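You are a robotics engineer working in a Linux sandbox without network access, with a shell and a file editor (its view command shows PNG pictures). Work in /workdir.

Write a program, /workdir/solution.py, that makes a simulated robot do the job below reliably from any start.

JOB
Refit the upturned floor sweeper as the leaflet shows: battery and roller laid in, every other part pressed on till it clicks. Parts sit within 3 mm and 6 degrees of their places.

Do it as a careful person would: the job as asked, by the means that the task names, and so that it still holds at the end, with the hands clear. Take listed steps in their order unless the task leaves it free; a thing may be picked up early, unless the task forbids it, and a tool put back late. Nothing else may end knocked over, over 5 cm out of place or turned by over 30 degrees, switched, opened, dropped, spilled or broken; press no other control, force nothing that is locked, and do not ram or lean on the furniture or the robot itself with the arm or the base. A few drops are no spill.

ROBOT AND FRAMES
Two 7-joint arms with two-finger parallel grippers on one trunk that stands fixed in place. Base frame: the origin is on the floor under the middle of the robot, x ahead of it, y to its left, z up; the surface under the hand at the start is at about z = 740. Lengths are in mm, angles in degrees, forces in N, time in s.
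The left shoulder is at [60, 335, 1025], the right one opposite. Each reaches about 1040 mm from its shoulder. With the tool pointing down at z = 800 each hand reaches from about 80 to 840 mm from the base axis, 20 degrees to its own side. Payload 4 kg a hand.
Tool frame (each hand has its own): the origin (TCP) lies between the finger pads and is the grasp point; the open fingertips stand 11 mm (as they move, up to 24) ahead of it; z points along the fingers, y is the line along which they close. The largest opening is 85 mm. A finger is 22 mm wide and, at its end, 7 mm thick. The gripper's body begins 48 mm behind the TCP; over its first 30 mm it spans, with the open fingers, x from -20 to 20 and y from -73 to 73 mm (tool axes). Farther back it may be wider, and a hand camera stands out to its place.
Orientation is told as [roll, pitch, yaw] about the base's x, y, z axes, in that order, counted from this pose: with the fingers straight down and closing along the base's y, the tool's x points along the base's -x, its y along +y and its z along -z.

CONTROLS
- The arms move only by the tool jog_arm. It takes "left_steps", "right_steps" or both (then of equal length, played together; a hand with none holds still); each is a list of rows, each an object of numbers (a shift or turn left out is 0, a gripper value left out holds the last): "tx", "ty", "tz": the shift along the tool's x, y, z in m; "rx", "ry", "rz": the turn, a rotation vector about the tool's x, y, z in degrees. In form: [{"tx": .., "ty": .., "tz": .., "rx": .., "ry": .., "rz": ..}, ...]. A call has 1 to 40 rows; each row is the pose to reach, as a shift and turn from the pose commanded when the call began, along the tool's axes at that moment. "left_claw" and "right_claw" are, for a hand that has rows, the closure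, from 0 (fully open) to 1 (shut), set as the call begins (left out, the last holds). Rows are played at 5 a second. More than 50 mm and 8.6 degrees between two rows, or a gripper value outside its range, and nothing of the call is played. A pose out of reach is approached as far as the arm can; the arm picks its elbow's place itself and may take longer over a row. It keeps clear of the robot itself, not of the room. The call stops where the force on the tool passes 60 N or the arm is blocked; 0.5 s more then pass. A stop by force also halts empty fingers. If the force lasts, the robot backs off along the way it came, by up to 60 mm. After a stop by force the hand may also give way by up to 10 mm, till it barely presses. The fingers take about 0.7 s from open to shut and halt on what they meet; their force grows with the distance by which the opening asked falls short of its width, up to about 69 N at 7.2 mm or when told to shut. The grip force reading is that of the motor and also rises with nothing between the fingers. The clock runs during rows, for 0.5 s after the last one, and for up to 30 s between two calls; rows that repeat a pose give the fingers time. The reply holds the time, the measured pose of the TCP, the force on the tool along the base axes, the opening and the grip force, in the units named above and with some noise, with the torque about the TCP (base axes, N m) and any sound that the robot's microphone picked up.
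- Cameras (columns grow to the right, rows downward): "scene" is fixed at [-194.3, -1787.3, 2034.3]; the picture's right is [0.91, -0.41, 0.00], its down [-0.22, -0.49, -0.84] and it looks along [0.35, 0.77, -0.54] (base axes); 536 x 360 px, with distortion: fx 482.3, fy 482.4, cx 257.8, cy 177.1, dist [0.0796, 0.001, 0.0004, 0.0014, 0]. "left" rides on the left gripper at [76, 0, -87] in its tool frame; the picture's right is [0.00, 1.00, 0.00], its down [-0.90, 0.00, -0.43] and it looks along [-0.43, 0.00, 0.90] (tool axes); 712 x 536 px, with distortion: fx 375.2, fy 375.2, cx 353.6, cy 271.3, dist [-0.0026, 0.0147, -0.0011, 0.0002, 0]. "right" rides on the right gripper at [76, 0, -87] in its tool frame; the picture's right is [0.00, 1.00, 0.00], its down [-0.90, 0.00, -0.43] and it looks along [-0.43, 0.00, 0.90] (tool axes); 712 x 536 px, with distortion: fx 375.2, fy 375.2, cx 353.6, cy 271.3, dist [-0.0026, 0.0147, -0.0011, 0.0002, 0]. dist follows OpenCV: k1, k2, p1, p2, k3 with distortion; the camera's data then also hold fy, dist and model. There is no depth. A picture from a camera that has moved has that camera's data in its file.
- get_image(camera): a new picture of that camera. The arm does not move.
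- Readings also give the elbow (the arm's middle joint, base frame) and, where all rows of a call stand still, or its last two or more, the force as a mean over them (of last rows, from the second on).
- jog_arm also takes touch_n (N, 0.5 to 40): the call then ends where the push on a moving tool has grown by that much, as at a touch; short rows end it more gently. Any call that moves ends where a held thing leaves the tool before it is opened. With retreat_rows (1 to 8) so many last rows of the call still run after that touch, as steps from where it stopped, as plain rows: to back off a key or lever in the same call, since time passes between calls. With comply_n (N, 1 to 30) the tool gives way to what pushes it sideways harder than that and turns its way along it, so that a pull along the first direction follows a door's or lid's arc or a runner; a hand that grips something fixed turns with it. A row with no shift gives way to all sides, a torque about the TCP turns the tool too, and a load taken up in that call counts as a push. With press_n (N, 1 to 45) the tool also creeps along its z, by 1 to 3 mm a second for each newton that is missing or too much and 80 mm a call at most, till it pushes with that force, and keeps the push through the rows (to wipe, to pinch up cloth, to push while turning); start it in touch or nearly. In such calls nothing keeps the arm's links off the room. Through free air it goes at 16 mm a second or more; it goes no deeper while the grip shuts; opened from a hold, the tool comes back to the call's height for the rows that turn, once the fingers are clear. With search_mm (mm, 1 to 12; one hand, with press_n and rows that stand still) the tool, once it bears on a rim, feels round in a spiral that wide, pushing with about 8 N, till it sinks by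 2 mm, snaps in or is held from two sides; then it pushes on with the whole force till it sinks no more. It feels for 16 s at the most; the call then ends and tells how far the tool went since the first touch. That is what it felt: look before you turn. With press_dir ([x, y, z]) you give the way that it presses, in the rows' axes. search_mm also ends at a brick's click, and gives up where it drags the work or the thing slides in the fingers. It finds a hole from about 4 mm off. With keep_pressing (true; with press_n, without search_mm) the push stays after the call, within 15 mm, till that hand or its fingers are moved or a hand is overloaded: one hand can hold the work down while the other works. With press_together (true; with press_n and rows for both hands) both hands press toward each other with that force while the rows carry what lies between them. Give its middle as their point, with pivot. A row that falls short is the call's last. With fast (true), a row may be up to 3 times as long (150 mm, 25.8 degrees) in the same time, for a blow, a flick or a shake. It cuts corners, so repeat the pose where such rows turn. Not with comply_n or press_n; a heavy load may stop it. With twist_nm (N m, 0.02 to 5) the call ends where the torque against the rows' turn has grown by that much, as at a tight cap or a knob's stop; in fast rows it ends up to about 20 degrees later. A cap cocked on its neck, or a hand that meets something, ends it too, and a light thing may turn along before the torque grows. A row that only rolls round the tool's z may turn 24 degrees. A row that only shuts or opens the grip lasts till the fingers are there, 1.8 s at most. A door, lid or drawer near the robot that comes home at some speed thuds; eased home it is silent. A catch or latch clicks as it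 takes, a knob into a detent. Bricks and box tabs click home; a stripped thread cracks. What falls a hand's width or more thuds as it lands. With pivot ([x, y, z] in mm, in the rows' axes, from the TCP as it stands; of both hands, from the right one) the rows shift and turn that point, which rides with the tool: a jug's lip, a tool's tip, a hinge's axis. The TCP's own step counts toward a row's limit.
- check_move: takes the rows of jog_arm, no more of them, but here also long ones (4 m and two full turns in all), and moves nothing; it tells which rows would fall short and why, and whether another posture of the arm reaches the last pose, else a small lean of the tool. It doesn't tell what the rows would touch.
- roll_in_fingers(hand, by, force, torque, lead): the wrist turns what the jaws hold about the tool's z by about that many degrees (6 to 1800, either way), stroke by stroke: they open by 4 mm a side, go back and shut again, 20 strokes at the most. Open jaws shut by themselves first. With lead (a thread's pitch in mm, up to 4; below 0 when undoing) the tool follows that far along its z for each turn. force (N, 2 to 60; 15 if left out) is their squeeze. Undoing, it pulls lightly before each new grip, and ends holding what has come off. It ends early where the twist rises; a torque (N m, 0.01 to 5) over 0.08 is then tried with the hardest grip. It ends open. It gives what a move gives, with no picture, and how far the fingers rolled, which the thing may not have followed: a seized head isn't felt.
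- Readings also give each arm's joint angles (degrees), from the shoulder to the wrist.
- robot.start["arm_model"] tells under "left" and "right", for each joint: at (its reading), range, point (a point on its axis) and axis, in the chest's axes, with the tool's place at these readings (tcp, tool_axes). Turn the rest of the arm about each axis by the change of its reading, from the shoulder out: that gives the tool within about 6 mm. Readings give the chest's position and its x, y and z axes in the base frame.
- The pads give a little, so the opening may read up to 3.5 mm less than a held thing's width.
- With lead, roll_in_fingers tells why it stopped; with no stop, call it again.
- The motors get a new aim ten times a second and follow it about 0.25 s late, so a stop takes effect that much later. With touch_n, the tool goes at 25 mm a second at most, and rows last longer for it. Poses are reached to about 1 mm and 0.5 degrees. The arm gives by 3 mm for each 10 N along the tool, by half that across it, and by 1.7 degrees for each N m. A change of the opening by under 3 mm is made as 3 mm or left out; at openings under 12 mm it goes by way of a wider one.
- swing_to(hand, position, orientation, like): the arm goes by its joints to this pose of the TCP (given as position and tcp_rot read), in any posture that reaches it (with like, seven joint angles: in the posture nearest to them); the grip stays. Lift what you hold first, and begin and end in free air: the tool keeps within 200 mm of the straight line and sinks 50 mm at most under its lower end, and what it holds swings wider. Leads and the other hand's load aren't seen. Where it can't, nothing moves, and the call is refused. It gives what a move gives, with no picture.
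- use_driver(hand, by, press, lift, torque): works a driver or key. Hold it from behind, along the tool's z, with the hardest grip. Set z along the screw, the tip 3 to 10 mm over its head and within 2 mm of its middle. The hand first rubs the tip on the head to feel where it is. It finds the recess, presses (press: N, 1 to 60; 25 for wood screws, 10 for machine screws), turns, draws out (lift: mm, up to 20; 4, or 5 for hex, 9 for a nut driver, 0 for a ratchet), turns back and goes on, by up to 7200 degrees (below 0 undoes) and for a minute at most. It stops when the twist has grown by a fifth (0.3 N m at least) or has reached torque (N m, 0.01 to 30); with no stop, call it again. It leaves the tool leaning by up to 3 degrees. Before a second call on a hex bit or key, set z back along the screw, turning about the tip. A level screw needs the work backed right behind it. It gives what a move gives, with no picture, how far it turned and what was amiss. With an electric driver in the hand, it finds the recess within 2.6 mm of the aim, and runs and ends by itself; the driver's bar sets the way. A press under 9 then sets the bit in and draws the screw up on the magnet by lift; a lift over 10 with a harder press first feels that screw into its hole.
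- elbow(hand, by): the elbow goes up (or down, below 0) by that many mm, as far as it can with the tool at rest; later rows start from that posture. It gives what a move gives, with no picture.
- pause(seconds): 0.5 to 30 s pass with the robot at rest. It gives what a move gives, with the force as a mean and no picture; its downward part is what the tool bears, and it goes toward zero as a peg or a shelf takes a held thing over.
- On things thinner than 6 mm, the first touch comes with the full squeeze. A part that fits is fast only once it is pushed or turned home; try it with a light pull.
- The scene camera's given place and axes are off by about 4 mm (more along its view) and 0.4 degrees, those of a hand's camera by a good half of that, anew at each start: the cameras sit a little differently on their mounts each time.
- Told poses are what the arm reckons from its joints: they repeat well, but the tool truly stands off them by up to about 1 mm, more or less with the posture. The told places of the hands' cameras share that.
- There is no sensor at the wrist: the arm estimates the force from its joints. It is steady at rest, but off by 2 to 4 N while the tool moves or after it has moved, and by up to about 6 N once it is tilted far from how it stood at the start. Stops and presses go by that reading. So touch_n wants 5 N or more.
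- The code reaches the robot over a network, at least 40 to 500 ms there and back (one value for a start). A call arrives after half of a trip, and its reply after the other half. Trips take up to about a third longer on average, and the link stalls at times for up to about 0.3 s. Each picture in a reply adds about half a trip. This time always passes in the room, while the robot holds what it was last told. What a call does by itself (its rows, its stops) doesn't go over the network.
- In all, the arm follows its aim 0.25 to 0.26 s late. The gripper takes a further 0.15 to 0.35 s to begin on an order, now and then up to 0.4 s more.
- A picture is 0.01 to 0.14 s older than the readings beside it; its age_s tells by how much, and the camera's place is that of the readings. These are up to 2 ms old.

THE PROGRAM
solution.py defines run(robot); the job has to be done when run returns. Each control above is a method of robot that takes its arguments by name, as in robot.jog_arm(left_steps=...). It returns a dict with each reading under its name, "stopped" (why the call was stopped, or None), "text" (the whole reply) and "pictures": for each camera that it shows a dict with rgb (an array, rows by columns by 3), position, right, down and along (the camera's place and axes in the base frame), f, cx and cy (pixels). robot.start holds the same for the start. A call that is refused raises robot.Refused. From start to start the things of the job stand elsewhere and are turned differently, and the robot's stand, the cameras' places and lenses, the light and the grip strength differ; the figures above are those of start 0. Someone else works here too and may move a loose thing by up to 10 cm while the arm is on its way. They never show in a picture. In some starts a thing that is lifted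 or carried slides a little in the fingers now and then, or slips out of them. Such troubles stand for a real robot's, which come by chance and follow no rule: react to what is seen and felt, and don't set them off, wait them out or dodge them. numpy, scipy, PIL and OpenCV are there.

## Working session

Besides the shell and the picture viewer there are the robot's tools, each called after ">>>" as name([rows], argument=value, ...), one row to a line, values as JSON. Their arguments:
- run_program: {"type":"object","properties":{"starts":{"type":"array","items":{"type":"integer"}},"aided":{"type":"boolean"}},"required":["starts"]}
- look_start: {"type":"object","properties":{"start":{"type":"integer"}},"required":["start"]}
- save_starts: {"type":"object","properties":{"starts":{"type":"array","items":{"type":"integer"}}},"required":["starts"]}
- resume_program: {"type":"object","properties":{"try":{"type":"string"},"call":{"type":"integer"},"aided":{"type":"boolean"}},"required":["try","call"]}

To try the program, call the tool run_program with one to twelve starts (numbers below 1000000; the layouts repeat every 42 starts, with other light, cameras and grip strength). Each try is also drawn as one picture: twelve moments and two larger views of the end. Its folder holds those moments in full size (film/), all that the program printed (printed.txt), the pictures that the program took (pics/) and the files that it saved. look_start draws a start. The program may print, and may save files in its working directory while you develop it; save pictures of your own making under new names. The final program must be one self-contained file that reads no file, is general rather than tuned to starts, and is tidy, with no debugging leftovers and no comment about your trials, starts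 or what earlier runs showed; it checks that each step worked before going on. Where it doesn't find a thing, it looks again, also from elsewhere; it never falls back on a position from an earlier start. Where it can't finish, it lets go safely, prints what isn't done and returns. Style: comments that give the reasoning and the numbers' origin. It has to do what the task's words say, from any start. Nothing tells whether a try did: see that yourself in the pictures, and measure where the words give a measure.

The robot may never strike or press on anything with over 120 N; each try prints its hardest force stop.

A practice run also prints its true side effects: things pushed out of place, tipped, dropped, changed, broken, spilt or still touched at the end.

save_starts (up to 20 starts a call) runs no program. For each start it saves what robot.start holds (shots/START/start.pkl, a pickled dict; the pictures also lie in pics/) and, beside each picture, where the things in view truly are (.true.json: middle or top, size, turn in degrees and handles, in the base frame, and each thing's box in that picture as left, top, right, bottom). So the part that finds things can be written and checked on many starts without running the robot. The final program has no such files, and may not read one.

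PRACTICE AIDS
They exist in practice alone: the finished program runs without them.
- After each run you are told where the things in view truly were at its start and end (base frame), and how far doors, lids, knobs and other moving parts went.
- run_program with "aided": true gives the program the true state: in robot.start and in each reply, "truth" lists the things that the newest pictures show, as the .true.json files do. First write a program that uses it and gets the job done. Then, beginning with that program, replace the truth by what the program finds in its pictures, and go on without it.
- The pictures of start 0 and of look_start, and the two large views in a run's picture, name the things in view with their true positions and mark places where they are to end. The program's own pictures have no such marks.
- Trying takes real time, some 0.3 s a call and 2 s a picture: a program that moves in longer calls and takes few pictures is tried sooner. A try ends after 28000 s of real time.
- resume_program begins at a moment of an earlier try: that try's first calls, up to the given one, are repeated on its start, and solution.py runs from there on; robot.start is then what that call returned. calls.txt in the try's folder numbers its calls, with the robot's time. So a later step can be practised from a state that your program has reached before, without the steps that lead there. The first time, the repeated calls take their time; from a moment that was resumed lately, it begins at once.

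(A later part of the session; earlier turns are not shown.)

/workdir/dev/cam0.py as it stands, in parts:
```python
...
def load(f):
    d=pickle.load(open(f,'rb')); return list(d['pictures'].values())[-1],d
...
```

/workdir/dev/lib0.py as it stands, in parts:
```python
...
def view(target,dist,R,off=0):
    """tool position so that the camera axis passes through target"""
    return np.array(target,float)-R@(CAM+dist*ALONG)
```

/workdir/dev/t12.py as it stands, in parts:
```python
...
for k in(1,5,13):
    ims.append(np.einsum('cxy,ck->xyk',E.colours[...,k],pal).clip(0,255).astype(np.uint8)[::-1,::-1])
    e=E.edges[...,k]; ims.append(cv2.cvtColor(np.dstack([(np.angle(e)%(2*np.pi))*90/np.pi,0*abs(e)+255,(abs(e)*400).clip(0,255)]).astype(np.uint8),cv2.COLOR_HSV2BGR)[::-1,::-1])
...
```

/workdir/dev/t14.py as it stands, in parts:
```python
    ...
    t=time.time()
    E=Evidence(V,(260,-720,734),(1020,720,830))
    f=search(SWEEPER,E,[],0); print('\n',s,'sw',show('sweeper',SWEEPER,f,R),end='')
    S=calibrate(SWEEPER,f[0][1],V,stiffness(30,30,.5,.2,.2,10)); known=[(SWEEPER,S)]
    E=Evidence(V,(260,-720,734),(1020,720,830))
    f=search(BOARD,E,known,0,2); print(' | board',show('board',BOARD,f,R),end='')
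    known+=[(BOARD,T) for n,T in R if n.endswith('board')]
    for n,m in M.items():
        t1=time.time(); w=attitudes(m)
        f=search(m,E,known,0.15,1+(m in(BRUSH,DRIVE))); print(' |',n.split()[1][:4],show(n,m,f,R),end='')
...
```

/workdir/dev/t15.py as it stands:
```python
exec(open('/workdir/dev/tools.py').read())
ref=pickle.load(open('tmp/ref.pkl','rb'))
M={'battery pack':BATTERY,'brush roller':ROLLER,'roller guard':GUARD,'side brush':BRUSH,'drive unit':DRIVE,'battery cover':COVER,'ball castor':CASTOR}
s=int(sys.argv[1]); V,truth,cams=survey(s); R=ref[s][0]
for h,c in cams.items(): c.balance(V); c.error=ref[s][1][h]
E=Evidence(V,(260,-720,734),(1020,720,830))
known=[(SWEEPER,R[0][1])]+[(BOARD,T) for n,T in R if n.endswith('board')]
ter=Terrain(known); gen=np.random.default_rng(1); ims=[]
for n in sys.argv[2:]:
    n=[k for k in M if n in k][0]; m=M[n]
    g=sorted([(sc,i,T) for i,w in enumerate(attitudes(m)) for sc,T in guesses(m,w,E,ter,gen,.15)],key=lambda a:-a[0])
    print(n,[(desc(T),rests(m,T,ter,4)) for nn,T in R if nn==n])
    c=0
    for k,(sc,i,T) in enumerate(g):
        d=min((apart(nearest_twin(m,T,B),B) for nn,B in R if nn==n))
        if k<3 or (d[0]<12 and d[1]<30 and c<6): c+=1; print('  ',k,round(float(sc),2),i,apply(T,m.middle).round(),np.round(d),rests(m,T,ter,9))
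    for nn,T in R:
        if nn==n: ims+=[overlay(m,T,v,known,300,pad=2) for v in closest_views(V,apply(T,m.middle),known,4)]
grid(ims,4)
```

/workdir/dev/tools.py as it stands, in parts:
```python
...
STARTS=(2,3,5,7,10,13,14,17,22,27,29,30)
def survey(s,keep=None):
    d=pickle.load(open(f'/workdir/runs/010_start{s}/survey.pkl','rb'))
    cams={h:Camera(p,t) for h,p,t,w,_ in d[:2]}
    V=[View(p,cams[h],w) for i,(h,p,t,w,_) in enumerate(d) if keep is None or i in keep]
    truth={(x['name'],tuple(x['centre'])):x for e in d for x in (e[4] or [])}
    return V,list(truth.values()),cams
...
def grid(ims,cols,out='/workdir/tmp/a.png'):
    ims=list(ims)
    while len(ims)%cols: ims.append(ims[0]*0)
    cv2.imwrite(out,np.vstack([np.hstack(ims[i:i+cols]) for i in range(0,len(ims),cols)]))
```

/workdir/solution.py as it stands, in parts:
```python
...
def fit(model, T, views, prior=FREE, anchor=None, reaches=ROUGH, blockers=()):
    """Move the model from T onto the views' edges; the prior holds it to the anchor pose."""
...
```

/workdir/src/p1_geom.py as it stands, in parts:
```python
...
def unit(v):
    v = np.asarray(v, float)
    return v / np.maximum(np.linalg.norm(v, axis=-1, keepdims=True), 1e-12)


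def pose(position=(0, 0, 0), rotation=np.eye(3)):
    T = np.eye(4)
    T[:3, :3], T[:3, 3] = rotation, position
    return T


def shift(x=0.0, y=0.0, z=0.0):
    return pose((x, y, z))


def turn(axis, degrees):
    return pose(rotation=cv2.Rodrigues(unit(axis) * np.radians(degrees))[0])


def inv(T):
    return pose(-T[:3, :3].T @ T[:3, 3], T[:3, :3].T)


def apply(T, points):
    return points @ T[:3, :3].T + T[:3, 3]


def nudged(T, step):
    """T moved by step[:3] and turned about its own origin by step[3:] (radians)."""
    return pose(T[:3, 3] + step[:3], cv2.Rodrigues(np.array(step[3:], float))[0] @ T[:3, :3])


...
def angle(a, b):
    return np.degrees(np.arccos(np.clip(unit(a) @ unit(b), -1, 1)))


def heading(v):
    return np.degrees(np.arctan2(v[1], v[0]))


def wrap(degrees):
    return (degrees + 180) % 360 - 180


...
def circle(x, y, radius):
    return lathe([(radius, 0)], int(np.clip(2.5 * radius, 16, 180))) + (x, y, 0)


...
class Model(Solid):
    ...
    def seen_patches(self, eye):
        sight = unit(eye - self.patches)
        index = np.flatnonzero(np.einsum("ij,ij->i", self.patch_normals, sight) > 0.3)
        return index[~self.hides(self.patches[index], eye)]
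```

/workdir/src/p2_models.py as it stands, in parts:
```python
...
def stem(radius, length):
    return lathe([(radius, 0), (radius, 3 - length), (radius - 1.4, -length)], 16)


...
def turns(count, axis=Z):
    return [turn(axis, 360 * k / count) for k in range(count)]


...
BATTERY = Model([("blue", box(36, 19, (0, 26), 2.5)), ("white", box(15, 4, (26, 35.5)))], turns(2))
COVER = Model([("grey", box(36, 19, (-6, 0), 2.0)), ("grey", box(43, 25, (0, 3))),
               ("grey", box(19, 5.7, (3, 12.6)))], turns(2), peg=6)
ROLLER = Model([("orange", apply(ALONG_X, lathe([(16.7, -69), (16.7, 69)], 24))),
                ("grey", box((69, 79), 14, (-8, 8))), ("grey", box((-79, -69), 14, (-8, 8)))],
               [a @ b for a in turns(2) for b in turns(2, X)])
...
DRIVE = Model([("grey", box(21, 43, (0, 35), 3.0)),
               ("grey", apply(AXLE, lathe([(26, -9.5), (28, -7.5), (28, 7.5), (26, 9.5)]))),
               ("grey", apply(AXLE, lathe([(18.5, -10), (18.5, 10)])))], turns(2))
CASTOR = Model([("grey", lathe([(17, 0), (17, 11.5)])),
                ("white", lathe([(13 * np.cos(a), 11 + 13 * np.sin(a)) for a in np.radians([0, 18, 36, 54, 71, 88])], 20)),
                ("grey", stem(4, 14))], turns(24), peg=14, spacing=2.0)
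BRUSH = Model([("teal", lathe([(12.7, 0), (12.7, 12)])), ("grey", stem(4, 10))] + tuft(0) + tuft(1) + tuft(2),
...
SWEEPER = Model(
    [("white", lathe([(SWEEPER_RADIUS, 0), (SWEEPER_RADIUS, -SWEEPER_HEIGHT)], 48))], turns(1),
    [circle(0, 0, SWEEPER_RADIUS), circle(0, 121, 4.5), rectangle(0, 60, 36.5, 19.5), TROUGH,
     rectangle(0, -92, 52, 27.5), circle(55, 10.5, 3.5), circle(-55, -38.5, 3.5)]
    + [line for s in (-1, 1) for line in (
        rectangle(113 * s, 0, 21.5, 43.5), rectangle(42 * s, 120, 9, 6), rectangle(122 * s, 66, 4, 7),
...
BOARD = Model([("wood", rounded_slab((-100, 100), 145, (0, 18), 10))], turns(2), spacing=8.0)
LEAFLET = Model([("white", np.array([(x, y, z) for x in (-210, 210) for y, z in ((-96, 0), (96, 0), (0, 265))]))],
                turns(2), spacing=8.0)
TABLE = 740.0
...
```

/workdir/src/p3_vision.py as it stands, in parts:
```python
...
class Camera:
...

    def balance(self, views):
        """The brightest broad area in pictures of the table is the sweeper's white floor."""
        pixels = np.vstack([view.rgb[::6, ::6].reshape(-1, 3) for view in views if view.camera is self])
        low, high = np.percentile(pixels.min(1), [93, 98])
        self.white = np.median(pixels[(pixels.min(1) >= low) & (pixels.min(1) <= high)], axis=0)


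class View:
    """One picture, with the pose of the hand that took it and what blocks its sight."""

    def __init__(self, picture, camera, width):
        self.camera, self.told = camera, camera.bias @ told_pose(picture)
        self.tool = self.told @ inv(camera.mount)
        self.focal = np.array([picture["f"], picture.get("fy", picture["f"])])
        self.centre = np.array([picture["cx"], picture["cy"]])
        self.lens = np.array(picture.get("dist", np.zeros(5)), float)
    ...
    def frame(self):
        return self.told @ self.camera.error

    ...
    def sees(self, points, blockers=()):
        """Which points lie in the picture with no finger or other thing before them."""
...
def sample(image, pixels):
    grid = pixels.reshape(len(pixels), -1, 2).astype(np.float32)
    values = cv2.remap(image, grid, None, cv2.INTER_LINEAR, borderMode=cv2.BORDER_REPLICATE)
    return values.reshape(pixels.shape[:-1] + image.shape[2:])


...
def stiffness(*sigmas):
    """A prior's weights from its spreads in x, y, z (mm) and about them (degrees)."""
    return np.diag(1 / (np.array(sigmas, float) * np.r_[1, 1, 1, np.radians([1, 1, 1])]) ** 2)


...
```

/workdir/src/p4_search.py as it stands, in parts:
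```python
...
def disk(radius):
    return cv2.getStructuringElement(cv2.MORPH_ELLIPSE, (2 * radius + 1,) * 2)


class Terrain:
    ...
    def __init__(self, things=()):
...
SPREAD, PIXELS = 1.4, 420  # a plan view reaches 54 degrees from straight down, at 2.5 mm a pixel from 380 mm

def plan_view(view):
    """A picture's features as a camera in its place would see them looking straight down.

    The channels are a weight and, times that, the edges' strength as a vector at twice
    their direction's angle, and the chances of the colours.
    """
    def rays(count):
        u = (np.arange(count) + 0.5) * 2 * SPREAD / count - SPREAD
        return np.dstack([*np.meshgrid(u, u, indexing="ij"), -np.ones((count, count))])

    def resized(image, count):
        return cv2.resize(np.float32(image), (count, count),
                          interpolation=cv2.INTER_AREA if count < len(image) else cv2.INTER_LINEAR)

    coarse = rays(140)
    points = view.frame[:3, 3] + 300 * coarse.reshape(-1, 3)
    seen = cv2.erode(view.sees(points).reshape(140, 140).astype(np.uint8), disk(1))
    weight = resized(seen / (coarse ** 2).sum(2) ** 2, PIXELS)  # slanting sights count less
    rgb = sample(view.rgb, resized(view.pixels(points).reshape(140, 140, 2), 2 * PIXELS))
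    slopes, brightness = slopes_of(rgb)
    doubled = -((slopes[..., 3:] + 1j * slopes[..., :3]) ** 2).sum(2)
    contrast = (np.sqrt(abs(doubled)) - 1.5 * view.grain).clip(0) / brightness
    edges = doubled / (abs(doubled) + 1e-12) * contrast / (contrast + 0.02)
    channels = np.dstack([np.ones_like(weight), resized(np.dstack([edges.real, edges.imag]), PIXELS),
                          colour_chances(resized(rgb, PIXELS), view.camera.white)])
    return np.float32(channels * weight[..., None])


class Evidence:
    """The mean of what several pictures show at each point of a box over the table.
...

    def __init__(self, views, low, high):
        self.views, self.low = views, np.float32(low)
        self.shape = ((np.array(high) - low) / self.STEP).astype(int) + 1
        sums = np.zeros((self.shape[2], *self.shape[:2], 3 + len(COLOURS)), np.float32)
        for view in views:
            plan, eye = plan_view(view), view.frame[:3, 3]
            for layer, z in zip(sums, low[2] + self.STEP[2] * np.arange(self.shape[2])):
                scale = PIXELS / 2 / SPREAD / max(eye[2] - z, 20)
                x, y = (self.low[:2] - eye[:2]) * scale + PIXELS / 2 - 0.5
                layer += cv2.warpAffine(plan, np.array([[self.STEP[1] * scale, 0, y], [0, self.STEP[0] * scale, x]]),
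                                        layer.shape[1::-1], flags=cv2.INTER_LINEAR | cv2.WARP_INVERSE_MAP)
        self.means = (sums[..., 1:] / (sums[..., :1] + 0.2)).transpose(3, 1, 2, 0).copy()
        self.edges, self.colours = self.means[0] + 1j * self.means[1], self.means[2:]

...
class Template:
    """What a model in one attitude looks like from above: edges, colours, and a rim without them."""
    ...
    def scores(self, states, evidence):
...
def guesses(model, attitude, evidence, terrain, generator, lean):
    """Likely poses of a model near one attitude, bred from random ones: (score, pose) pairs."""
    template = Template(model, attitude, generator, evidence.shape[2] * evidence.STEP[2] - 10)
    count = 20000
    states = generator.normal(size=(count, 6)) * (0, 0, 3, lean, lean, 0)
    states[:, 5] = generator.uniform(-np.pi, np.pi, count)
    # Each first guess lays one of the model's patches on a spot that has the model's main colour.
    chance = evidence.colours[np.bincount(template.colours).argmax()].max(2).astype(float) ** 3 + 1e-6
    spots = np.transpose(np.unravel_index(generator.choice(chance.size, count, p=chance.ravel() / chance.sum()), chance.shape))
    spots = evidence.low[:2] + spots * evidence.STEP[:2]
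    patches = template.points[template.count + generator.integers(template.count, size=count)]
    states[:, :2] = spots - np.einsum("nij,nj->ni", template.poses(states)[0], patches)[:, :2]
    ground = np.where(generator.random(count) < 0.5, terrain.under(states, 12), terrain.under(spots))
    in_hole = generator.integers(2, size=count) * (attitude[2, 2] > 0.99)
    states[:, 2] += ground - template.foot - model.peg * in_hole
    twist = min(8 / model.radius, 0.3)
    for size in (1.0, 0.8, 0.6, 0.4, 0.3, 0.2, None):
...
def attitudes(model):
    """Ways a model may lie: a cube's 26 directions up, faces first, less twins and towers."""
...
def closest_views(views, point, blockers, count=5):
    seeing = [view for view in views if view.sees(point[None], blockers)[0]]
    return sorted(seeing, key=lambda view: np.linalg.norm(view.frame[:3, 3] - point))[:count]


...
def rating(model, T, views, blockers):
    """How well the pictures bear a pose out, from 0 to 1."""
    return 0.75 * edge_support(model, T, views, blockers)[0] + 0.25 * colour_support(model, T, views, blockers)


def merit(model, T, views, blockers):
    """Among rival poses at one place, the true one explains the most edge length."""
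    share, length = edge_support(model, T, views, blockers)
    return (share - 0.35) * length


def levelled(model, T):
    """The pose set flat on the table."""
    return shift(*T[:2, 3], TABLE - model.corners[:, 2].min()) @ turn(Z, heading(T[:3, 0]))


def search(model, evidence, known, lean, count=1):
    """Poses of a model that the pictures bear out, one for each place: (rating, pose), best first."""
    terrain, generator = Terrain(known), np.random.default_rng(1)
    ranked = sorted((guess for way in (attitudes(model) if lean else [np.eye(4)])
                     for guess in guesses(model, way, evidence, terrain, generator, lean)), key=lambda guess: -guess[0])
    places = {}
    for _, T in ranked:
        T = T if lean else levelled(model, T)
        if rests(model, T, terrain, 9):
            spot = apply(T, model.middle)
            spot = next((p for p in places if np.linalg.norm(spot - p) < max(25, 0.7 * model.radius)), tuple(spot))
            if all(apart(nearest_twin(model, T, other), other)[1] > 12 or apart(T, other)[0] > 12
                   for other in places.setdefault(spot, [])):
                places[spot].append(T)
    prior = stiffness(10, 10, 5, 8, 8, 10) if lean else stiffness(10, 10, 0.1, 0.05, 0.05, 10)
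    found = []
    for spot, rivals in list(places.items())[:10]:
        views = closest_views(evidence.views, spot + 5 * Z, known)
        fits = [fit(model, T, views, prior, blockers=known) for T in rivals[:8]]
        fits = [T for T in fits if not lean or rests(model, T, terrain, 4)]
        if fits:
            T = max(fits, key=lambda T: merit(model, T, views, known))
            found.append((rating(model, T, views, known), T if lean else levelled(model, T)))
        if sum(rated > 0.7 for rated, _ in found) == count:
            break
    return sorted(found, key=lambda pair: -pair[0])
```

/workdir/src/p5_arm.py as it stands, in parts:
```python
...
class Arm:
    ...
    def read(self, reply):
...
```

View /workdir/tmp/a.png

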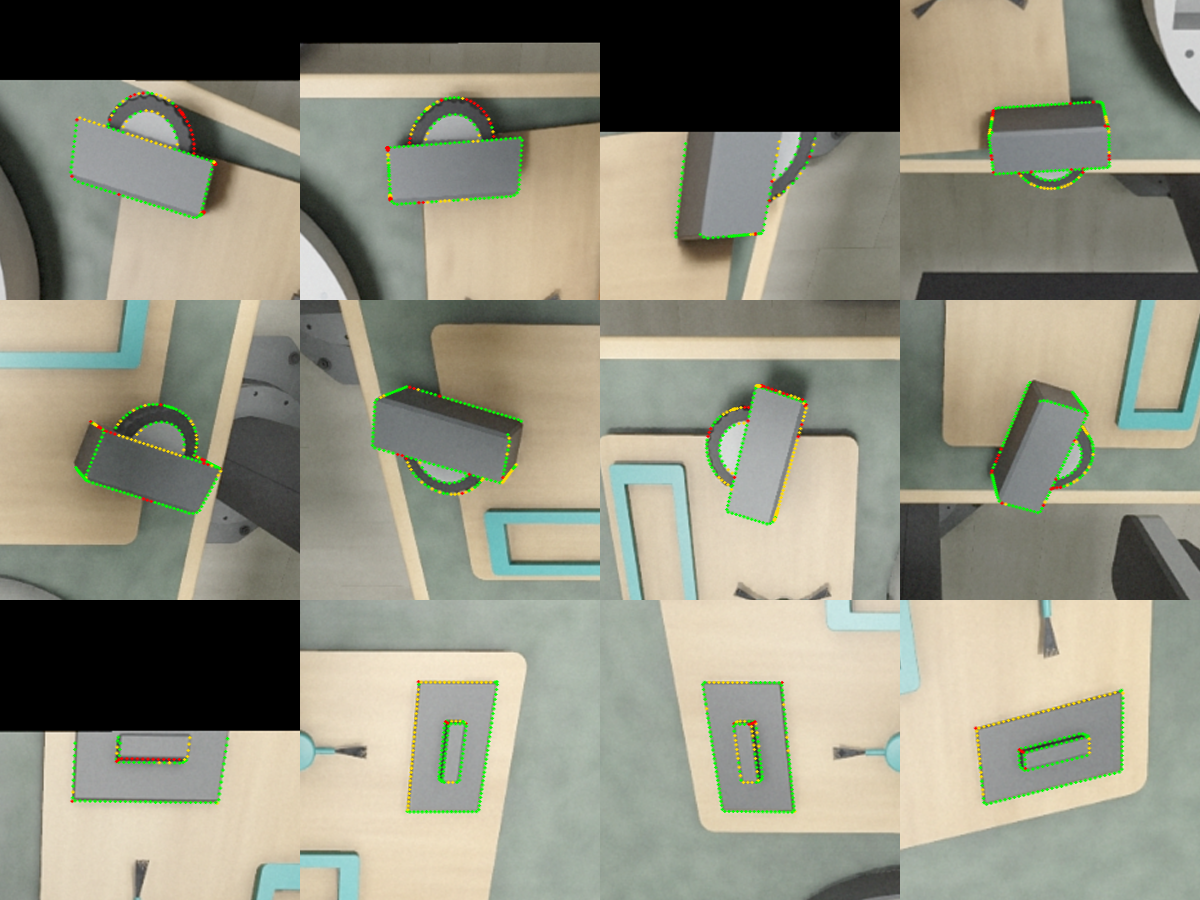

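```bash
cd /workdir && export OMP_NUM_THREADS=1; cat > dev/t16.py <<'EOF'
exec(open('/workdir/dev/tools.py').read())
ref=pickle.load(open('tmp/ref.pkl','rb'))
ims=[]
pal=np.array([[255,80,0],[200,220,0],[0,130,255],[255,0,255],[255,255,255],[70,110,140],[0,130,0]])
for s in STARTS:
    V,truth,cams=survey(s); R=ref[s][0]
    for h,c in cams.items(): c.balance(V); c.error=ref[s][1][h]
    E=Evidence(V,(200,-780,740),(1100,780,741))
    im=np.einsum('cxy,ck->xyk',E.colours[...,0],pal).clip(0,255).astype(np.uint8).copy()
    mat=cv2.morphologyEx(np.uint8(E.colours[COLOURS.index('mat'),...,0]>.6),cv2.MORPH_OPEN,disk(5))
    (cx,cy),(w,h),a=r=cv2.minAreaRect(cv2.findNonZero(mat))
    cv2.polylines(im,[cv2.convexHull(cv2.findNonZero(mat))],True,(0,255,255),1)
    ims.append(im[::-1,::-1])
grid(ims,3)
EOF
python dev/t16.py
```

```text
(no output)
```

View /workdir/tmp/a.png

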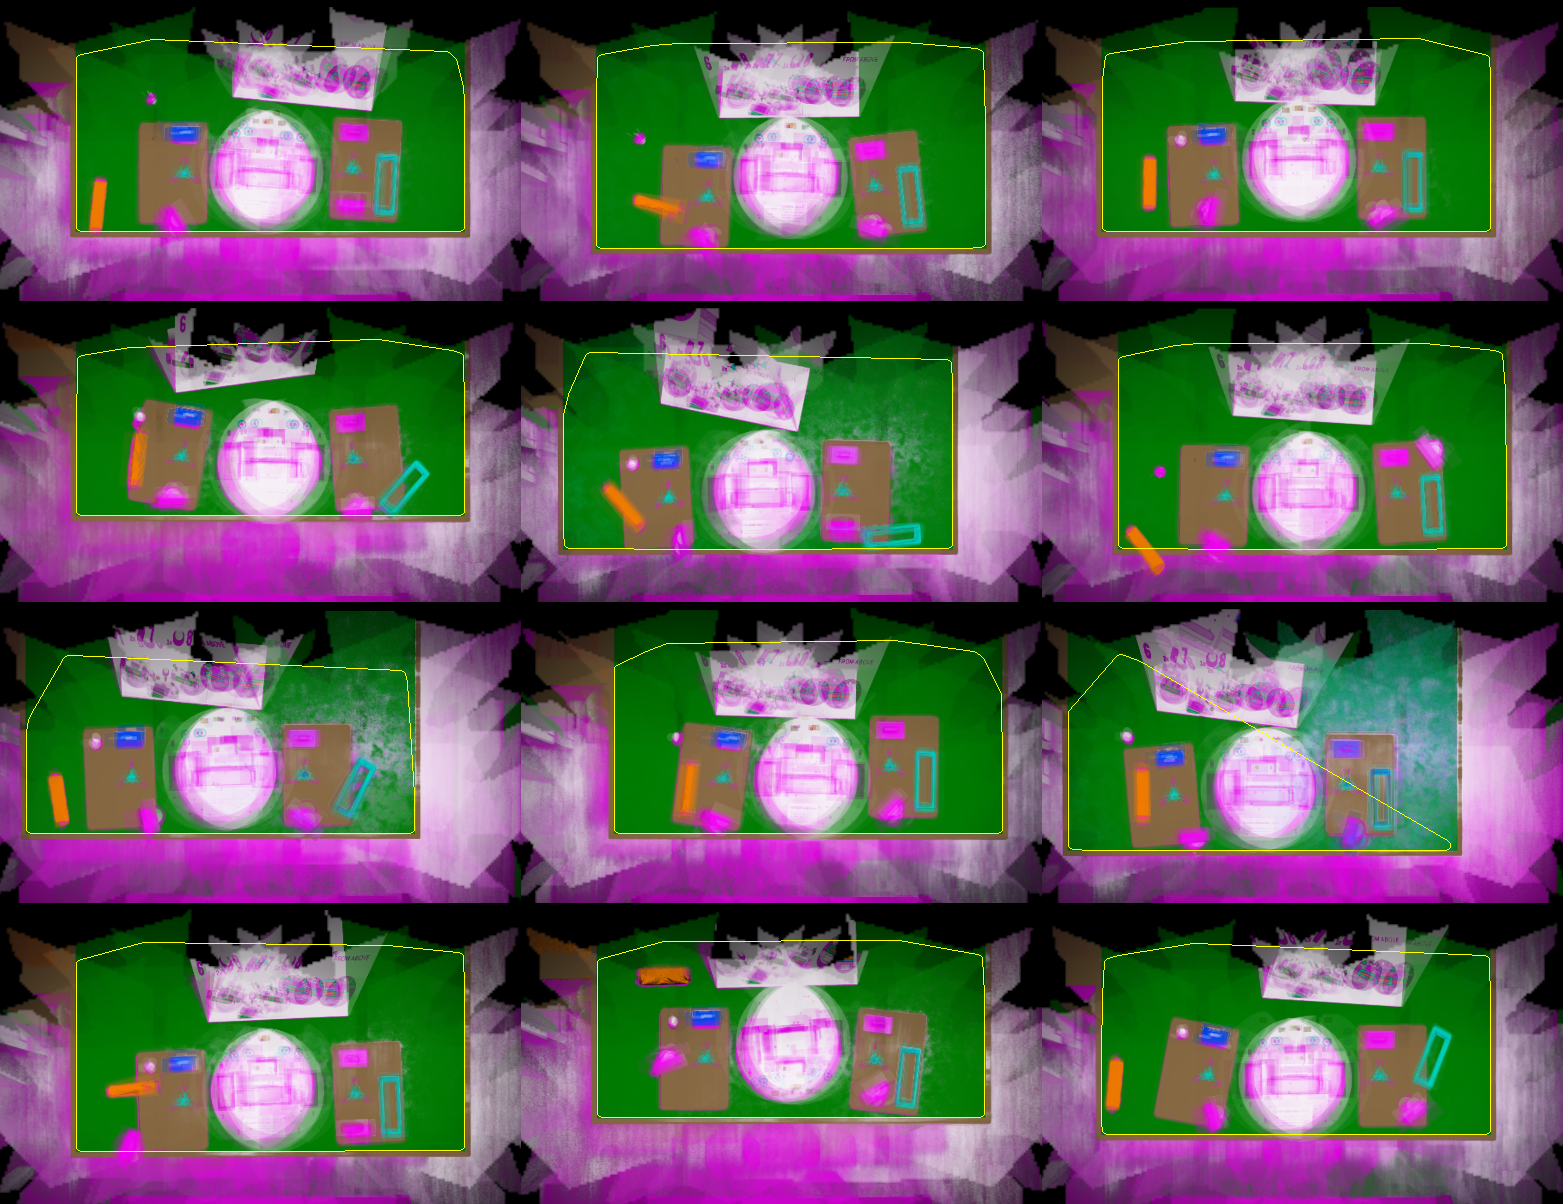

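```bash
cd /workdir && python - <<'EOF'
s=open('/workdir/src/p3_vision.py').read()
a=s.index('    def balance(self, views):'); b=s.index('class View:')
s=s[:a]+'''    def balance(self, views, floor=None):
        """Take the sweeper's floor for white: at the given points, or else the brightest broad area."""
        views = [view for view in views if view.camera is self]
        if floor is None:
            pixels, band = np.vstack([view.rgb[::6, ::6].reshape(-1, 3) for view in views]), [93, 98]
        else:
            pixels, band = np.vstack([sample(view.rgb, view.pixels(floor))[view.sees(floor)] for view in views]), [50, 85]
        if len(pixels):
            low, high = np.percentile(pixels.min(1), band)
            self.white = np.median(pixels[(pixels.min(1) >= low) & (pixels.min(1) <= high)], axis=0)


'''+s[b:]
open('/workdir/src/p3_vision.py','w').write(s)
s=open('/workdir/src/p4_search.py').read()
s=s.replace('''    # Each first guess lays one of the model's patches on a spot that has the model's main colour.
    chance = evidence.colours[np.bincount(template.colours).argmax()].max(2).astype(float) ** 3 + 1e-6
''','''    # Each first guess lays one of the model's patches on a spot that stands out in the model's main colour.
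    chance = evidence.colours[np.bincount(template.colours).argmax()].max(2).astype(float)
    chance = (chance - cv2.blur(chance, (int(model.radius) + 10,) * 2)).clip(0.01) ** 3
''')
open('/workdir/src/p4_search.py','w').write(s)
s=open('/workdir/dev/t14.py').read()
s=s.replace("known=[(SWEEPER,S)]\n","known=[(SWEEPER,S)]\n    for c in cams.values(): c.balance(V,apply(S,SWEEPER.patches[SWEEPER.patch_normals[:,2]>.9]))\n")
s=s.replace("    known+=[(BOARD","    f=search(LEAFLET,E,known,0); tl=[x for x in truth if 'leaflet' in x['name']]; print(' | leaf',[(round(r,2),(T[:2,3]-tl[0]['centre'][:2]).round().tolist(),round(wrap(2*(heading(T[:3,0])-tl[0]['yaw']))/2)) for r,T in f[:2]] if tl else None,end='')\n    known+=[(BOARD")
open('/workdir/dev/t14.py','w').write(s)
EOF
export OMP_NUM_THREADS=1; (python dev/t14.py 2 3 5 7 10 13 > tmp/o1.txt 2>&1 &  python dev/t14.py 14 17 22 27 29 30 > tmp/o2.txt 2>&1; wait); cat tmp/o1.txt tmp/o2.txt | sed 's/np.float64//g'
```

```text
 2 sw  0.51* | board  0.86* 0.80* | leaf [((0.0), [3.0, 0.0], 1)] | pack  0.78* | roll  0.82* | guar  0.88* | brus  0.80* 0.77* | unit  0.75* 0.75* 0.41(191,97) | cove  0.75* | cast  0.08(184,145) t 22
 3 sw  0.57* | board  0.80* 0.80* | leaf [((0.76), [2.0, 2.0], -1)] | pack  0.75* | roll  0.75* | guar  0.81(9,180) | brus  0.81* 0.78* | unit  0.75* 0.73* 0.33(250,91) | cove  0.80* | cast  0.62* t 24
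 5 sw  0.60* | board  0.85* 0.80* | leaf [] | pack  0.77* | roll  0.79* | guar  0.88* | brus  0.81* 0.78* | unit  0.77* 0.74* 0.00(199,86) | cove  0.78* | cast  0.71* t 23
 7 sw  0.51* | board  0.69* 0.64* | leaf [] | pack  0.70* | roll  0.75* | guar  0.86* | brus  0.76* 0.71* | unit  0.73* 0.67* 0.51(263,129) 0.23(215,93) | cove  0.78* | cast  0.64* t 26
 10 sw  0.45(4,0) | board  0.84* 0.77* | leaf [((0.0), [2.0, -9.0], -1)] | pack  0.79* | roll  0.82* | guar  0.84* | brus  0.81* 0.79* | unit  0.80* 0.72* 0.54(169,89) 0.44(168,86) | cove  0.78* | cast  0.77* t 23
 13 sw  0.61* | board  0.85* 0.71* | leaf [((0.84), [1.0, -1.0], 0)] | pack  0.76* | roll  0.76* | guar  0.82* | brus  0.78* 0.73* | unit  0.80* 0.61* 0.00(197,122) | cove  0.74* | cast  0.65* 0.00(442,175) t 23
 14 sw  0.52* | board  0.79* 0.77* | leaf [] | pack  0.74* | roll  0.79* | guar  0.82(9,180) | brus  0.78* 0.76* | unit  0.75* 0.72* 0.28(194,109) | cove  0.76* | cast  0.00(494,58) t 23
 17 sw  0.49* | board  0.74* 0.71* | leaf [((0.0), [6.0, 1.0], 1)] | pack  0.70* 0.12(46,39) | roll  0.78* | guar  0.87* | brus  0.77* 0.72* | unit  0.72* 0.68* 0.61(184,108) 0.52(141,96) | cove  0.70(6,4) 0.44(201,172) 0.26(391,88) 0.11(274,119) | cast  0.61* 0.33(294,148) 0.00(316,140) t 25
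 22 sw  0.63* | board  0.79* 0.78* | leaf [((0.0), [-261.0, 622.0], -78), ((0.0), [6.0, 1.0], 0)] | pack  0.79* | roll  0.80* | guar  0.87* | brus  0.82* 0.80* | unit  0.74* 0.73* 0.00(157,114) | cove  0.77* | cast  0.59(3,19) t 25
 27 sw  0.69* | board  0.82* 0.81* | leaf [((0.0), [6.0, 2.0], 1)] | pack  0.74* | roll  0.78* | guar  0.86* | brus  0.80* 0.78* | unit  0.77* 0.73* 0.44(344,74) | cove  0.76* | cast  0.71* t 24
 29 sw  0.36* | board  0.81* 0.77* | leaf None | pack  0.74* | roll  0.67(1,27) | guar  0.84* | brus  0.75* 0.74* | unit  0.72* 0.71* | cove  0.72* | cast  0.70* 0.38(20,172) t 23
 30 sw  0.45* | board  0.79* 0.73* | leaf [((0.0), [-2.0, 2.0], 0)] | pack  0.71* | roll  0.80* | guar  0.80* | brus  0.78* 0.77* | unit  0.73* 0.49(267,99) 0.39(254,131) 0.38(36,48) | cove  0.74* | cast  0.73* t 22
```

```bash
cd /workdir && python - <<'EOF'
s=open('/workdir/src/p4_search.py').read()
s=s.replace('''def plan_view(view):
    """A picture's features as a camera in its place would see them looking straight down.

    The channels are a weight and, times that, the edges' strength as a vector at twice
    their direction's angle, and the chances of the colours.
    """
    def rays(count):
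        u = (np.arange(count) + 0.5) * 2 * SPREAD / count - SPREAD
        return np.dstack([*np.meshgrid(u, u, indexing="ij"), -np.ones((count, count))])

    def resized''','''def plan_view(view, blockers):
    """A picture's features as a camera in its place would see them looking straight down.

    The channels are a weight and, times that, the edges' strength as a vector at twice
    their direction's angle, and the chances of the colours. What shows a blocker has no weight.
    """
    def resized''')
s=s.replace('''    coarse = rays(140)
    points = view.frame[:3, 3] + 300 * coarse.reshape(-1, 3)
    seen = cv2.erode(view.sees(points).reshape(140, 140).astype(np.uint8), disk(1))
    weight = resized(seen / (coarse ** 2).sum(2) ** 2, PIXELS)  # slanting sights count less
''','''    slants = ((np.arange(140) + 0.5) / 70 - 1) * SPREAD
    rays = np.dstack([*np.meshgrid(slants, slants, indexing="ij"), -np.ones((140, 140))])
    points = view.frame[:3, 3] + (view.frame[2, 3] - TABLE) * rays.reshape(-1, 3)
    seen = cv2.erode(view.sees(points, blockers).reshape(140, 140).astype(np.uint8), disk(1))
    weight = resized(seen / (rays ** 2).sum(2) ** 2, PIXELS)  # slanting sights count less
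''')
s=s.replace("def __init__(self, views, low, high):","def __init__(self, views, low, high, blockers=()):").replace("plan_view(view), view.frame","plan_view(view, blockers), view.frame")
s=s.replace("(share - 0.35) * length","(share - 0.5) * length")
s=s.replace('''        views = closest_views(evidence.views, spot + 5 * Z, known)''','''        views = closest_views(evidence.views, spot + 5 * Z, known) if lean else evidence.views''')
open('/workdir/src/p4_search.py','w').write(s)
s=open('/workdir/dev/t14.py').read()
s=s.replace("    E=Evidence(V,(260,-720,734),(1020,720,830))\n    f=search(BOARD","    E=Evidence(V,(260,-720,734),(1120,720,830),known)\n    f=search(BOARD")
s=s.replace("    known+=[(BOARD","    known.append((LEAFLET,f[0][1]))\n    known+=[(BOARD")
s=s.replace("t1=time.time(); w=attitudes(m)","E=Evidence(V,(260,-720,734),(1020,720,830),[k for k in known if k[0] is not BOARD]) if m in(BATTERY,DRIVE,COVER) else E")
open('/workdir/dev/t14.py','w').write(s)
EOF
export OMP_NUM_THREADS=1; (python dev/t14.py 2 3 5 7 10 13 > tmp/o1.txt 2>&1 &  python dev/t14.py 14 17 22 27 29 30 > tmp/o2.txt 2>&1; wait); cat tmp/o1.txt tmp/o2.txt | sed 's/np.float64//g'
```

```text
 2 sw  0.49* | board  0.82* 0.78* | leaf [((0.75), [2.0, -0.0], 0)] | pack  0.78* | roll  0.82* | guar  0.88* | brus  0.80* 0.77* | unit  0.76* 0.75* | cove  0.74* | cast  0.35(11,83) 0.31(624,67) 0.24(584,132) t 28
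 3 sw  0.53* | board  0.79* 0.76* | leaf [((0.7), [2.0, 1.0], 0)] | pack  0.75* | roll  0.75* | guar  0.84* | brus  0.81* 0.77* | unit  0.75* 0.73* | cove  0.80* | cast  0.62* t 30
 5 sw  0.54* | board  0.84* 0.77* | leaf [((0.72), [3.0, 0.0], 0)] | pack  0.77* | roll  0.79* | guar  0.88* | brus  0.81* 0.78* | unit  0.77* 0.74* | cove  0.78* | cast  0.71* t 29
 7 sw  0.52* | board  0.71* 0.63* | leaf [((0.78), [4.0, 0.0], 0)] | pack  0.70* 0.21(56,141) | roll  0.74* | guar  0.86* | brus  0.76* 0.71* | unit  0.73* 0.67* 0.45(232,40) | cove  0.78* | cast  0.64* 0.31(613,80) t 32
 10 sw  0.40(4,0) | board  0.80* 0.75* | leaf [((0.59), [0.0, 1.0], 0)] | pack  0.79* | roll  0.82* | guar  0.84* | brus  0.82* 0.79* | unit  0.80* 0.72* | cove  0.79* | cast  0.77* t 31
 13 sw  0.58* | board  0.81* 0.75* | leaf [((0.65), [1.0, -0.0], 0)] | pack  0.76* | roll  0.76* | guar  0.82* | brus  0.76* 0.72* | unit  0.80* 0.63* | cove  0.75* | cast  0.65* 0.22(672,86) t 30
 14 sw  0.43* | board  0.76* 0.74* | leaf [((0.65), [3.0, 1.0], 0), ((0.3), [-293.0, 612.0], -81)] | pack  0.74* | roll  0.79* | guar  0.84* | brus  0.78* 0.76* | unit  0.75* 0.71* | cove  0.77* | cast  t 30
 17 sw  0.44* | board  0.74* 0.66* | leaf [((0.66), [2.0, -1.0], 0)] | pack  0.70* 0.17(31,66) | roll  0.78* | guar  0.87* | brus  0.77* 0.73* | unit  0.72* 0.68* 0.40(203,98) | cove  0.73* | cast  0.57* t 31
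 22 sw  0.65* | board  0.77* 0.74* | leaf [((0.68), [-276.0, 587.0], -83), ((0.63), [-1.0, 1.0], 0)] | pack  0.78* | roll  0.80* | guar  0.87* | brus  0.81* 0.81* | unit  0.74* 0.72* | cove  0.77* | cast  0.61(2,12) t 31
 27 sw  0.58* | board  0.81* 0.80* | leaf [((0.71), [3.0, 1.0], 1)] | pack  0.74* | roll  0.78* | guar  0.86* | brus  0.80* 0.78* | unit  0.77* 0.73* | cove  0.75* | cast  0.70* t 31
 29 sw  0.33(3,180) | board  0.78* 0.76* | leaf None | pack  0.74* | roll  0.70* | guar  0.84* | brus  0.76* 0.74* | unit  0.72* 0.71* | cove  0.71* | cast  0.74* t 30
 30 sw  0.45* | board  0.78* 0.75* | leaf [((0.77), [3.0, -0.0], 0)] | pack  0.72* | roll  0.80* | guar  0.80* | brus  0.78* 0.77* | unit  0.73* 0.66* | cove  0.74* | cast  0.73* t 31
```

```bash
cd /workdir && export OMP_NUM_THREADS=1; python - <<'EOF'
s=open('/workdir/dev/t15.py').read()
s=s.replace("c.balance(V);","c.balance(V,apply(R[0][1],SWEEPER.patches[SWEEPER.patch_normals[:,2]>.9]));").replace("(1020,720,830))","(1020,720,830),[(SWEEPER,R[0][1])])")
s=s.replace("    for nn,T in R:\n","""    B=[T for nn,T in R if nn==n][0]
    tp=Template(m,pose(rotation=B[:3,:3]),gen,90); print('true score',tp.scores(np.r_[apply(B,m.middle),0,0,0][None],E), 'colours',np.bincount(tp.colours))
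    for nn,T in R:\n""")
open('/workdir/dev/t15.py','w').write(s)
EOF
python dev/t15.py 2 castor; cp tmp/a.png tmp/b.png; python dev/t15.py 14 castor; python -c "
import cv2,numpy as np
cv2.imwrite('/workdir/tmp/a.png',np.vstack([cv2.imread('/workdir/tmp/b.png'),cv2.imread('/workdir/tmp/a.png')]))"
```

```text
ball castor [('[797.89 328.98 760.24] rpy [169.48  42.96  29.03]', np.True_)]
   0 1.24 4 [ 484. -255.  791.] [664.  51.] False
   1 1.23 4 [ 484. -255.  789.] [665.  50.] False
   2 1.2 4 [ 486. -253.  794.] [664.  72.] False
true score [0.69] colours [ 0  0  0 70]
ball castor [('[667.34 483.53 758.22] rpy [ -2.73   0.01 -87.55]', np.True_)]
   0 2.15 0 [667. 483. 762.] [1. 9.] True
   1 2.13 0 [667. 482. 761.] [2. 8.] True
   2 2.1 0 [666. 483. 761.] [ 3. 11.] True
   3 2.1 0 [667. 481. 761.] [3. 8.] True
   4 2.09 0 [667. 483. 762.] [1. 8.] True
   5 2.08 0 [666. 483. 762.] [2. 9.] True
true score [1.96] colours [ 0  0  0 49 21]
```

View /workdir/tmp/a.png

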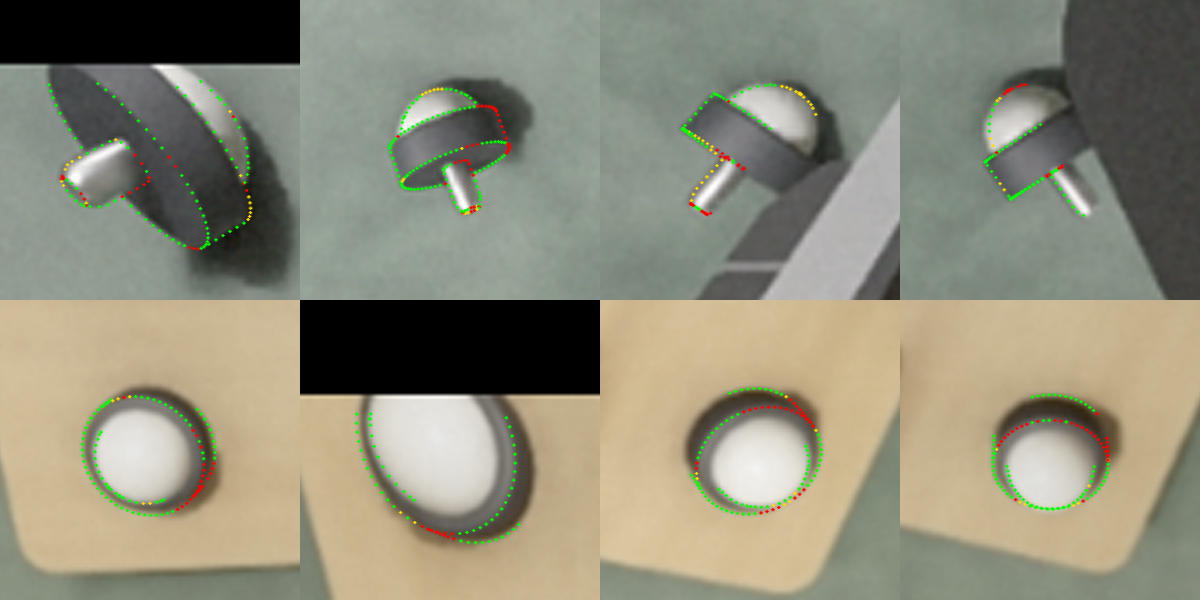

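```bash
cd /workdir && python - <<'EOF'
s=open('/workdir/src/p2_models.py').read()
s=s.replace('''("grey", stem(4, 14))], turns(24), peg=14''','''("grey", stem(4, 14))], turns(24), [circle(0, 0, 13.1) + 11.5 * Z], peg=14''')
open('/workdir/src/p2_models.py','w').write(s)
EOF
cat > dev/t17.py <<'EOF'
exec(open('/workdir/dev/tools.py').read())
ref=pickle.load(open('tmp/ref.pkl','rb'))
gen=np.random.default_rng(0)
for s in STARTS:
    V,truth,cams=survey(s); R=ref[s][0]
    for h,c in cams.items(): c.error=ref[s][1][h]
    known=[(SWEEPER,R[0][1])]+[(BOARD,levelled(BOARD,T)) for n,T in R if n.endswith('board')]
    B=dict(R)['ball castor']; t=[x for x in truth if 'castor' in x['name']][0]
    W=closest_views(V,apply(B,CASTOR.middle)+5*Z,known); out=[]
    for k in range(8):
        T=fit(CASTOR,nudged(B,gen.normal(size=6)*[2,2,2,.15,.15,.15]),W,stiffness(10,10,5,8,8,10),blockers=known)
        out.append(f"{angle(T[:3,2],Z):.0f}/{rating(CASTOR,T,W,known):.2f}")
    print(s,t['tilt'],*out)
EOF
OMP_NUM_THREADS=1 python dev/t17.py
```

```text
2 136 136/0.63 136/0.62 136/0.38 136/0.63 136/0.63 136/0.63 136/0.63 136/0.63
3 136 135/0.59 136/0.59 135/0.59 113/0.30 135/0.59 135/0.59 136/0.59 135/0.59
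5 0 6/0.73 6/0.72 3/0.69 8/0.71 5/0.72 10/0.59 13/0.67 17/0.52
7 5 5/0.65 7/0.65 7/0.65 7/0.65 16/0.62 20/0.50 6/0.66 5/0.66
10 0 12/0.71 4/0.76 2/0.79 2/0.78 23/0.65 4/0.77 3/0.78 28/0.62
13 136 166/0.55 137/0.63 137/0.63 137/0.63 137/0.63 137/0.63 137/0.62 137/0.63
14 0 3/0.71 25/0.49 56/0.33 21/0.58 3/0.71 18/0.50 3/0.70 4/0.70
17 45 55/0.56 54/0.57 46/0.62 48/0.64 48/0.61 47/0.63 48/0.63 54/0.56
22 0 4/0.67 12/0.63 4/0.68 3/0.68 4/0.68 8/0.66 16/0.61 15/0.62
27 0 3/0.70 4/0.71 5/0.71 3/0.71 26/0.51 3/0.69 3/0.71 25/0.51
29 0 10/0.57 4/0.59 4/0.59 19/0.42 20/0.52 10/0.58 5/0.60 5/0.59
30 0 6/0.73 10/0.65 6/0.74 6/0.73 5/0.74 5/0.74 6/0.73 5/0.74
```

```bash
cd /workdir && cat > dev/t18.py <<'EOF'
exec(open('/workdir/dev/tools.py').read())
ref=pickle.load(open('tmp/ref.pkl','rb'))
def chevron(T, views):
    """Which way the V of the roller's bristle rows points: above 0 where it is toward the roller's +y on top."""
    products=[]
    for view in views:
        index = ROLLER.seen_patches(apply(inv(T), view.frame[:3, 3]))
        points = ROLLER.patches[index]
        points = points[(abs(points[:, 0]) < 62) & view.sees(apply(T, points))]
        points = points[(unit(points*(0,1,1))*unit(apply(inv(T), view.frame[:3, 3])-points)).sum(1)>.55]
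        if len(points)<10: continue
        def shade(step): return sample(view.rgb,view.pixels(apply(T,points+step))).sum(1)
        round_=unit(np.cross(points,X))
        along,around=shade(X)-shade(-X),shade(round_)-shade(-round_)
        products.append(np.c_[np.sign(points[:,0])*along*around,along**2+around**2])
    p=np.vstack(products)
    return p[:,0].sum()/p[:,1].sum(),[round(float(q[:,0].sum()/q[:,1].sum()),2) for q in products]
ims=[]
for s in STARTS:
    V,truth,cams=survey(s); R=ref[s][0]
    for h,c in cams.items(): c.error=ref[s][1][h]
    B=dict(R)['brush roller']; t=[x for x in truth if 'brush roller' in x['name']][0]
    W=closest_views(V,B[:3,3],[])
    print(s,t['yaw'],round(heading(B[:3,0])),t['tilt'],chevron(B,W))
    g=np.dstack(np.meshgrid(np.arange(-85,85,.5),-np.arange(-25,25,.5))); Tz=shift(*B[:3,3])@turn(Z,heading(B[:3,0]))
    P=apply(Tz,np.dstack([g,0*g[...,0]+12]).reshape(-1,3)); v=max(W,key=lambda v:v.sees(P[::50]).sum()-np.linalg.norm(v.frame[:3,3]-B[:3,3])/5)
    ims.append((255*sample(v.rgb,v.pixels(P).reshape(*g.shape))[...,::-1]).astype(np.uint8))
grid(ims,3)
EOF
OMP_NUM_THREADS=1 python dev/t18.py
```

```text
2 174.0 174 30 (np.float64(0.18693611993768292), [0.2, 0.2, 0.15, 0.16, 0.19])
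3 -103.0 77 15 (np.float64(-0.23198293656847135), [-0.24, -0.25, -0.21, -0.18, -0.24])
5 179.0 179 150 (np.float64(0.18100931237958998), [0.2, 0.18, 0.22, 0.16, 0.15])
7 174.0 174 0 (np.float64(0.2734609610943316), [0.25, 0.29, 0.26, 0.28, 0.29])
10 40.0 40 0 (np.float64(0.17945478085772024), [0.16, 0.21, 0.17, 0.19, 0.16])
13 -142.0 -142 30 (np.float64(0.19745803168878653), [0.2, 0.18, 0.22, 0.2])
14 -171.0 9 120 (np.float64(-0.2018095836466167), [-0.19, -0.24, -0.21, -0.18, -0.19])
17 -7.0 -7 0 (np.float64(0.20334527590088833), [0.2, 0.17, 0.2, 0.2, 0.22])
22 1.0 1 0 (np.float64(0.19341717805762165), [0.18, 0.22, 0.19, 0.14, 0.21])
27 -84.0 96 13 (np.float64(-0.19822221868721468), [-0.2, -0.23, -0.2, -0.18, -0.3])
29 -88.0 -88 90 (np.float64(0.22845093504017205), [0.25, 0.24, 0.22, 0.19])
30 -5.0 175 60 (np.float64(-0.20169893377808146), [-0.2, -0.2, -0.21, -0.21, -0.19])
```

View /workdir/tmp/a.png

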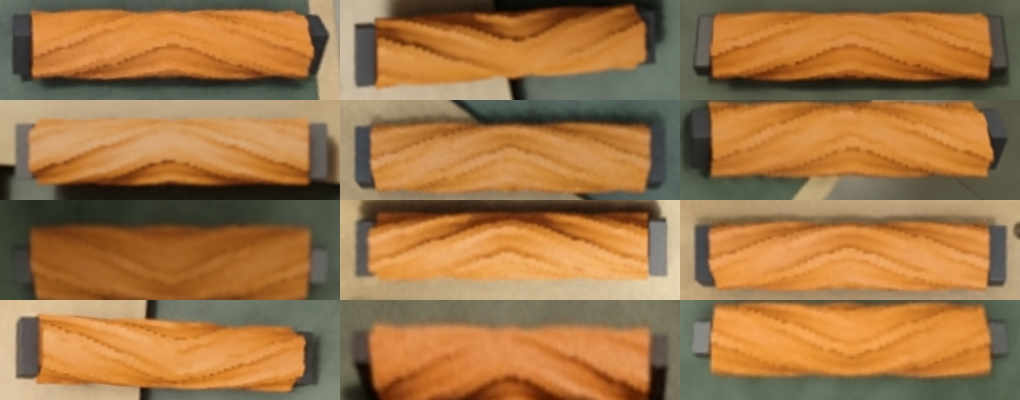

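```bash
cd /workdir && grep -h -i -E "check_move|fall|short|reach" runs/00[4-9]*/printed.txt | cut -c1-420 | sort | uniq | head -14; echo ...; grep -h -i -E "sound|click|thud|left the tool" runs/00*/printed.txt | cut -c1-300 | head; head -5 runs/008_start0/calls.txt | cut -c1-250; python - <<'EOF'
exec(open('/workdir/dev/tools.py').read())
st=pickle.load(open('/workdir/shots/0/start.pkl','rb'))
print(st.keys()); print(st['arm_model']['left'])
EOF
```

```text
...
swing left 62.8 [228.8  44.4 -46.4] [  3.  26. -39.  76.  16.  84. -41.] [12.5, 62.8, -24.5, 9.1, 23.0, 108.7, 64.9] stopped (left hand): the held thing left the tool; the commanded pose is now the measured one
go left [632.         179.         785.00877125] stopped stopped in row 1 (left hand): the held thing left the tool; the commanded pose is now the measured one err 9.586041641141062
go left [632.         179.         815.00877125] stopped stopped in row 3 (left hand): the held thing left the tool; the commanded pose is now the measured one err 8.43301131074757
swing right 248.9 [-76.  259.8 140.2] [-41.  52. -66.  82.  48.  77. 150.] [-9.8, 34.2, -56.7, 75.5, 28.4, 85.1, 47.5] stopped (right hand): the held thing left the tool; the commanded pose is now the measured one
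1 2.1 s jog_arm
2 4.8 s jog_arm
3 7.3 s jog_arm
4 9.9 s jog_arm
5 12.4 s jog_arm
dict_keys(['stopped', 'text', 'time', 'left_position', 'left_tcp_rot', 'left_contact_force', 'left_moment', 'left_width', 'left_finger_force', 'left_joint angles', 'left_elbow', 'right_position', 'right_tcp_rot', 'right_contact_force', 'right_moment', 'right_width', 'right_finger_force', 'right_joint angles', 'right_elbow', 'chest position', 'chest axes', 'pictures', 'arm_model'])
{'at': [-4.85, 31.22, -40.43, 79.22, 20.0, 76.92, 144.18], 'range': [[-175.0, 175.0], [-126.0, 126.0], [-175.0, 175.0], [2.0, 145.0], [-175.0, 175.0], [-117.0, 117.0], [-175.0, 175.0]], 'point': [[60.0, 330.0, -128.4], [59.5, 335.4, 0.0], [167.7, 350.9, 179.9], [273.2, 355.0, 362.0], [434.3, 230.5, 316.6], [517.6, 169.8, 292.5], [517.0, 169.3, 125.1]], 'axis': [[0.0, 0.0, -1.0], [-0.0845, 0.9964, 0.0], [0.5165, 0.0438, 0.8551], [0.4882, 0.8054, -0.3362], [0.7877, -0.5725, -0.2277], [0.5873, 0.8094, -0.0034], [-0.0031, -0.0019, -1.0]], 'slides': [False, False, False, False, False, False, False], 'tcp': [516.6, 169.0, -17.0], 'tool_axes': [[-1.0, 0.0025, 0.0031], [0.0025, 1.0, -0.0019], [-0.0031, -0.0019, -1.0]]}
```

```bash
cd /workdir && grep -l -i "check" runs/*/calls.txt; for f in runs/00[2-7]*/printed.txt; do grep -i -E "row|posture" $f | cut -c1-400 | head -4; done | head -24
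```

```text
(no output)
```

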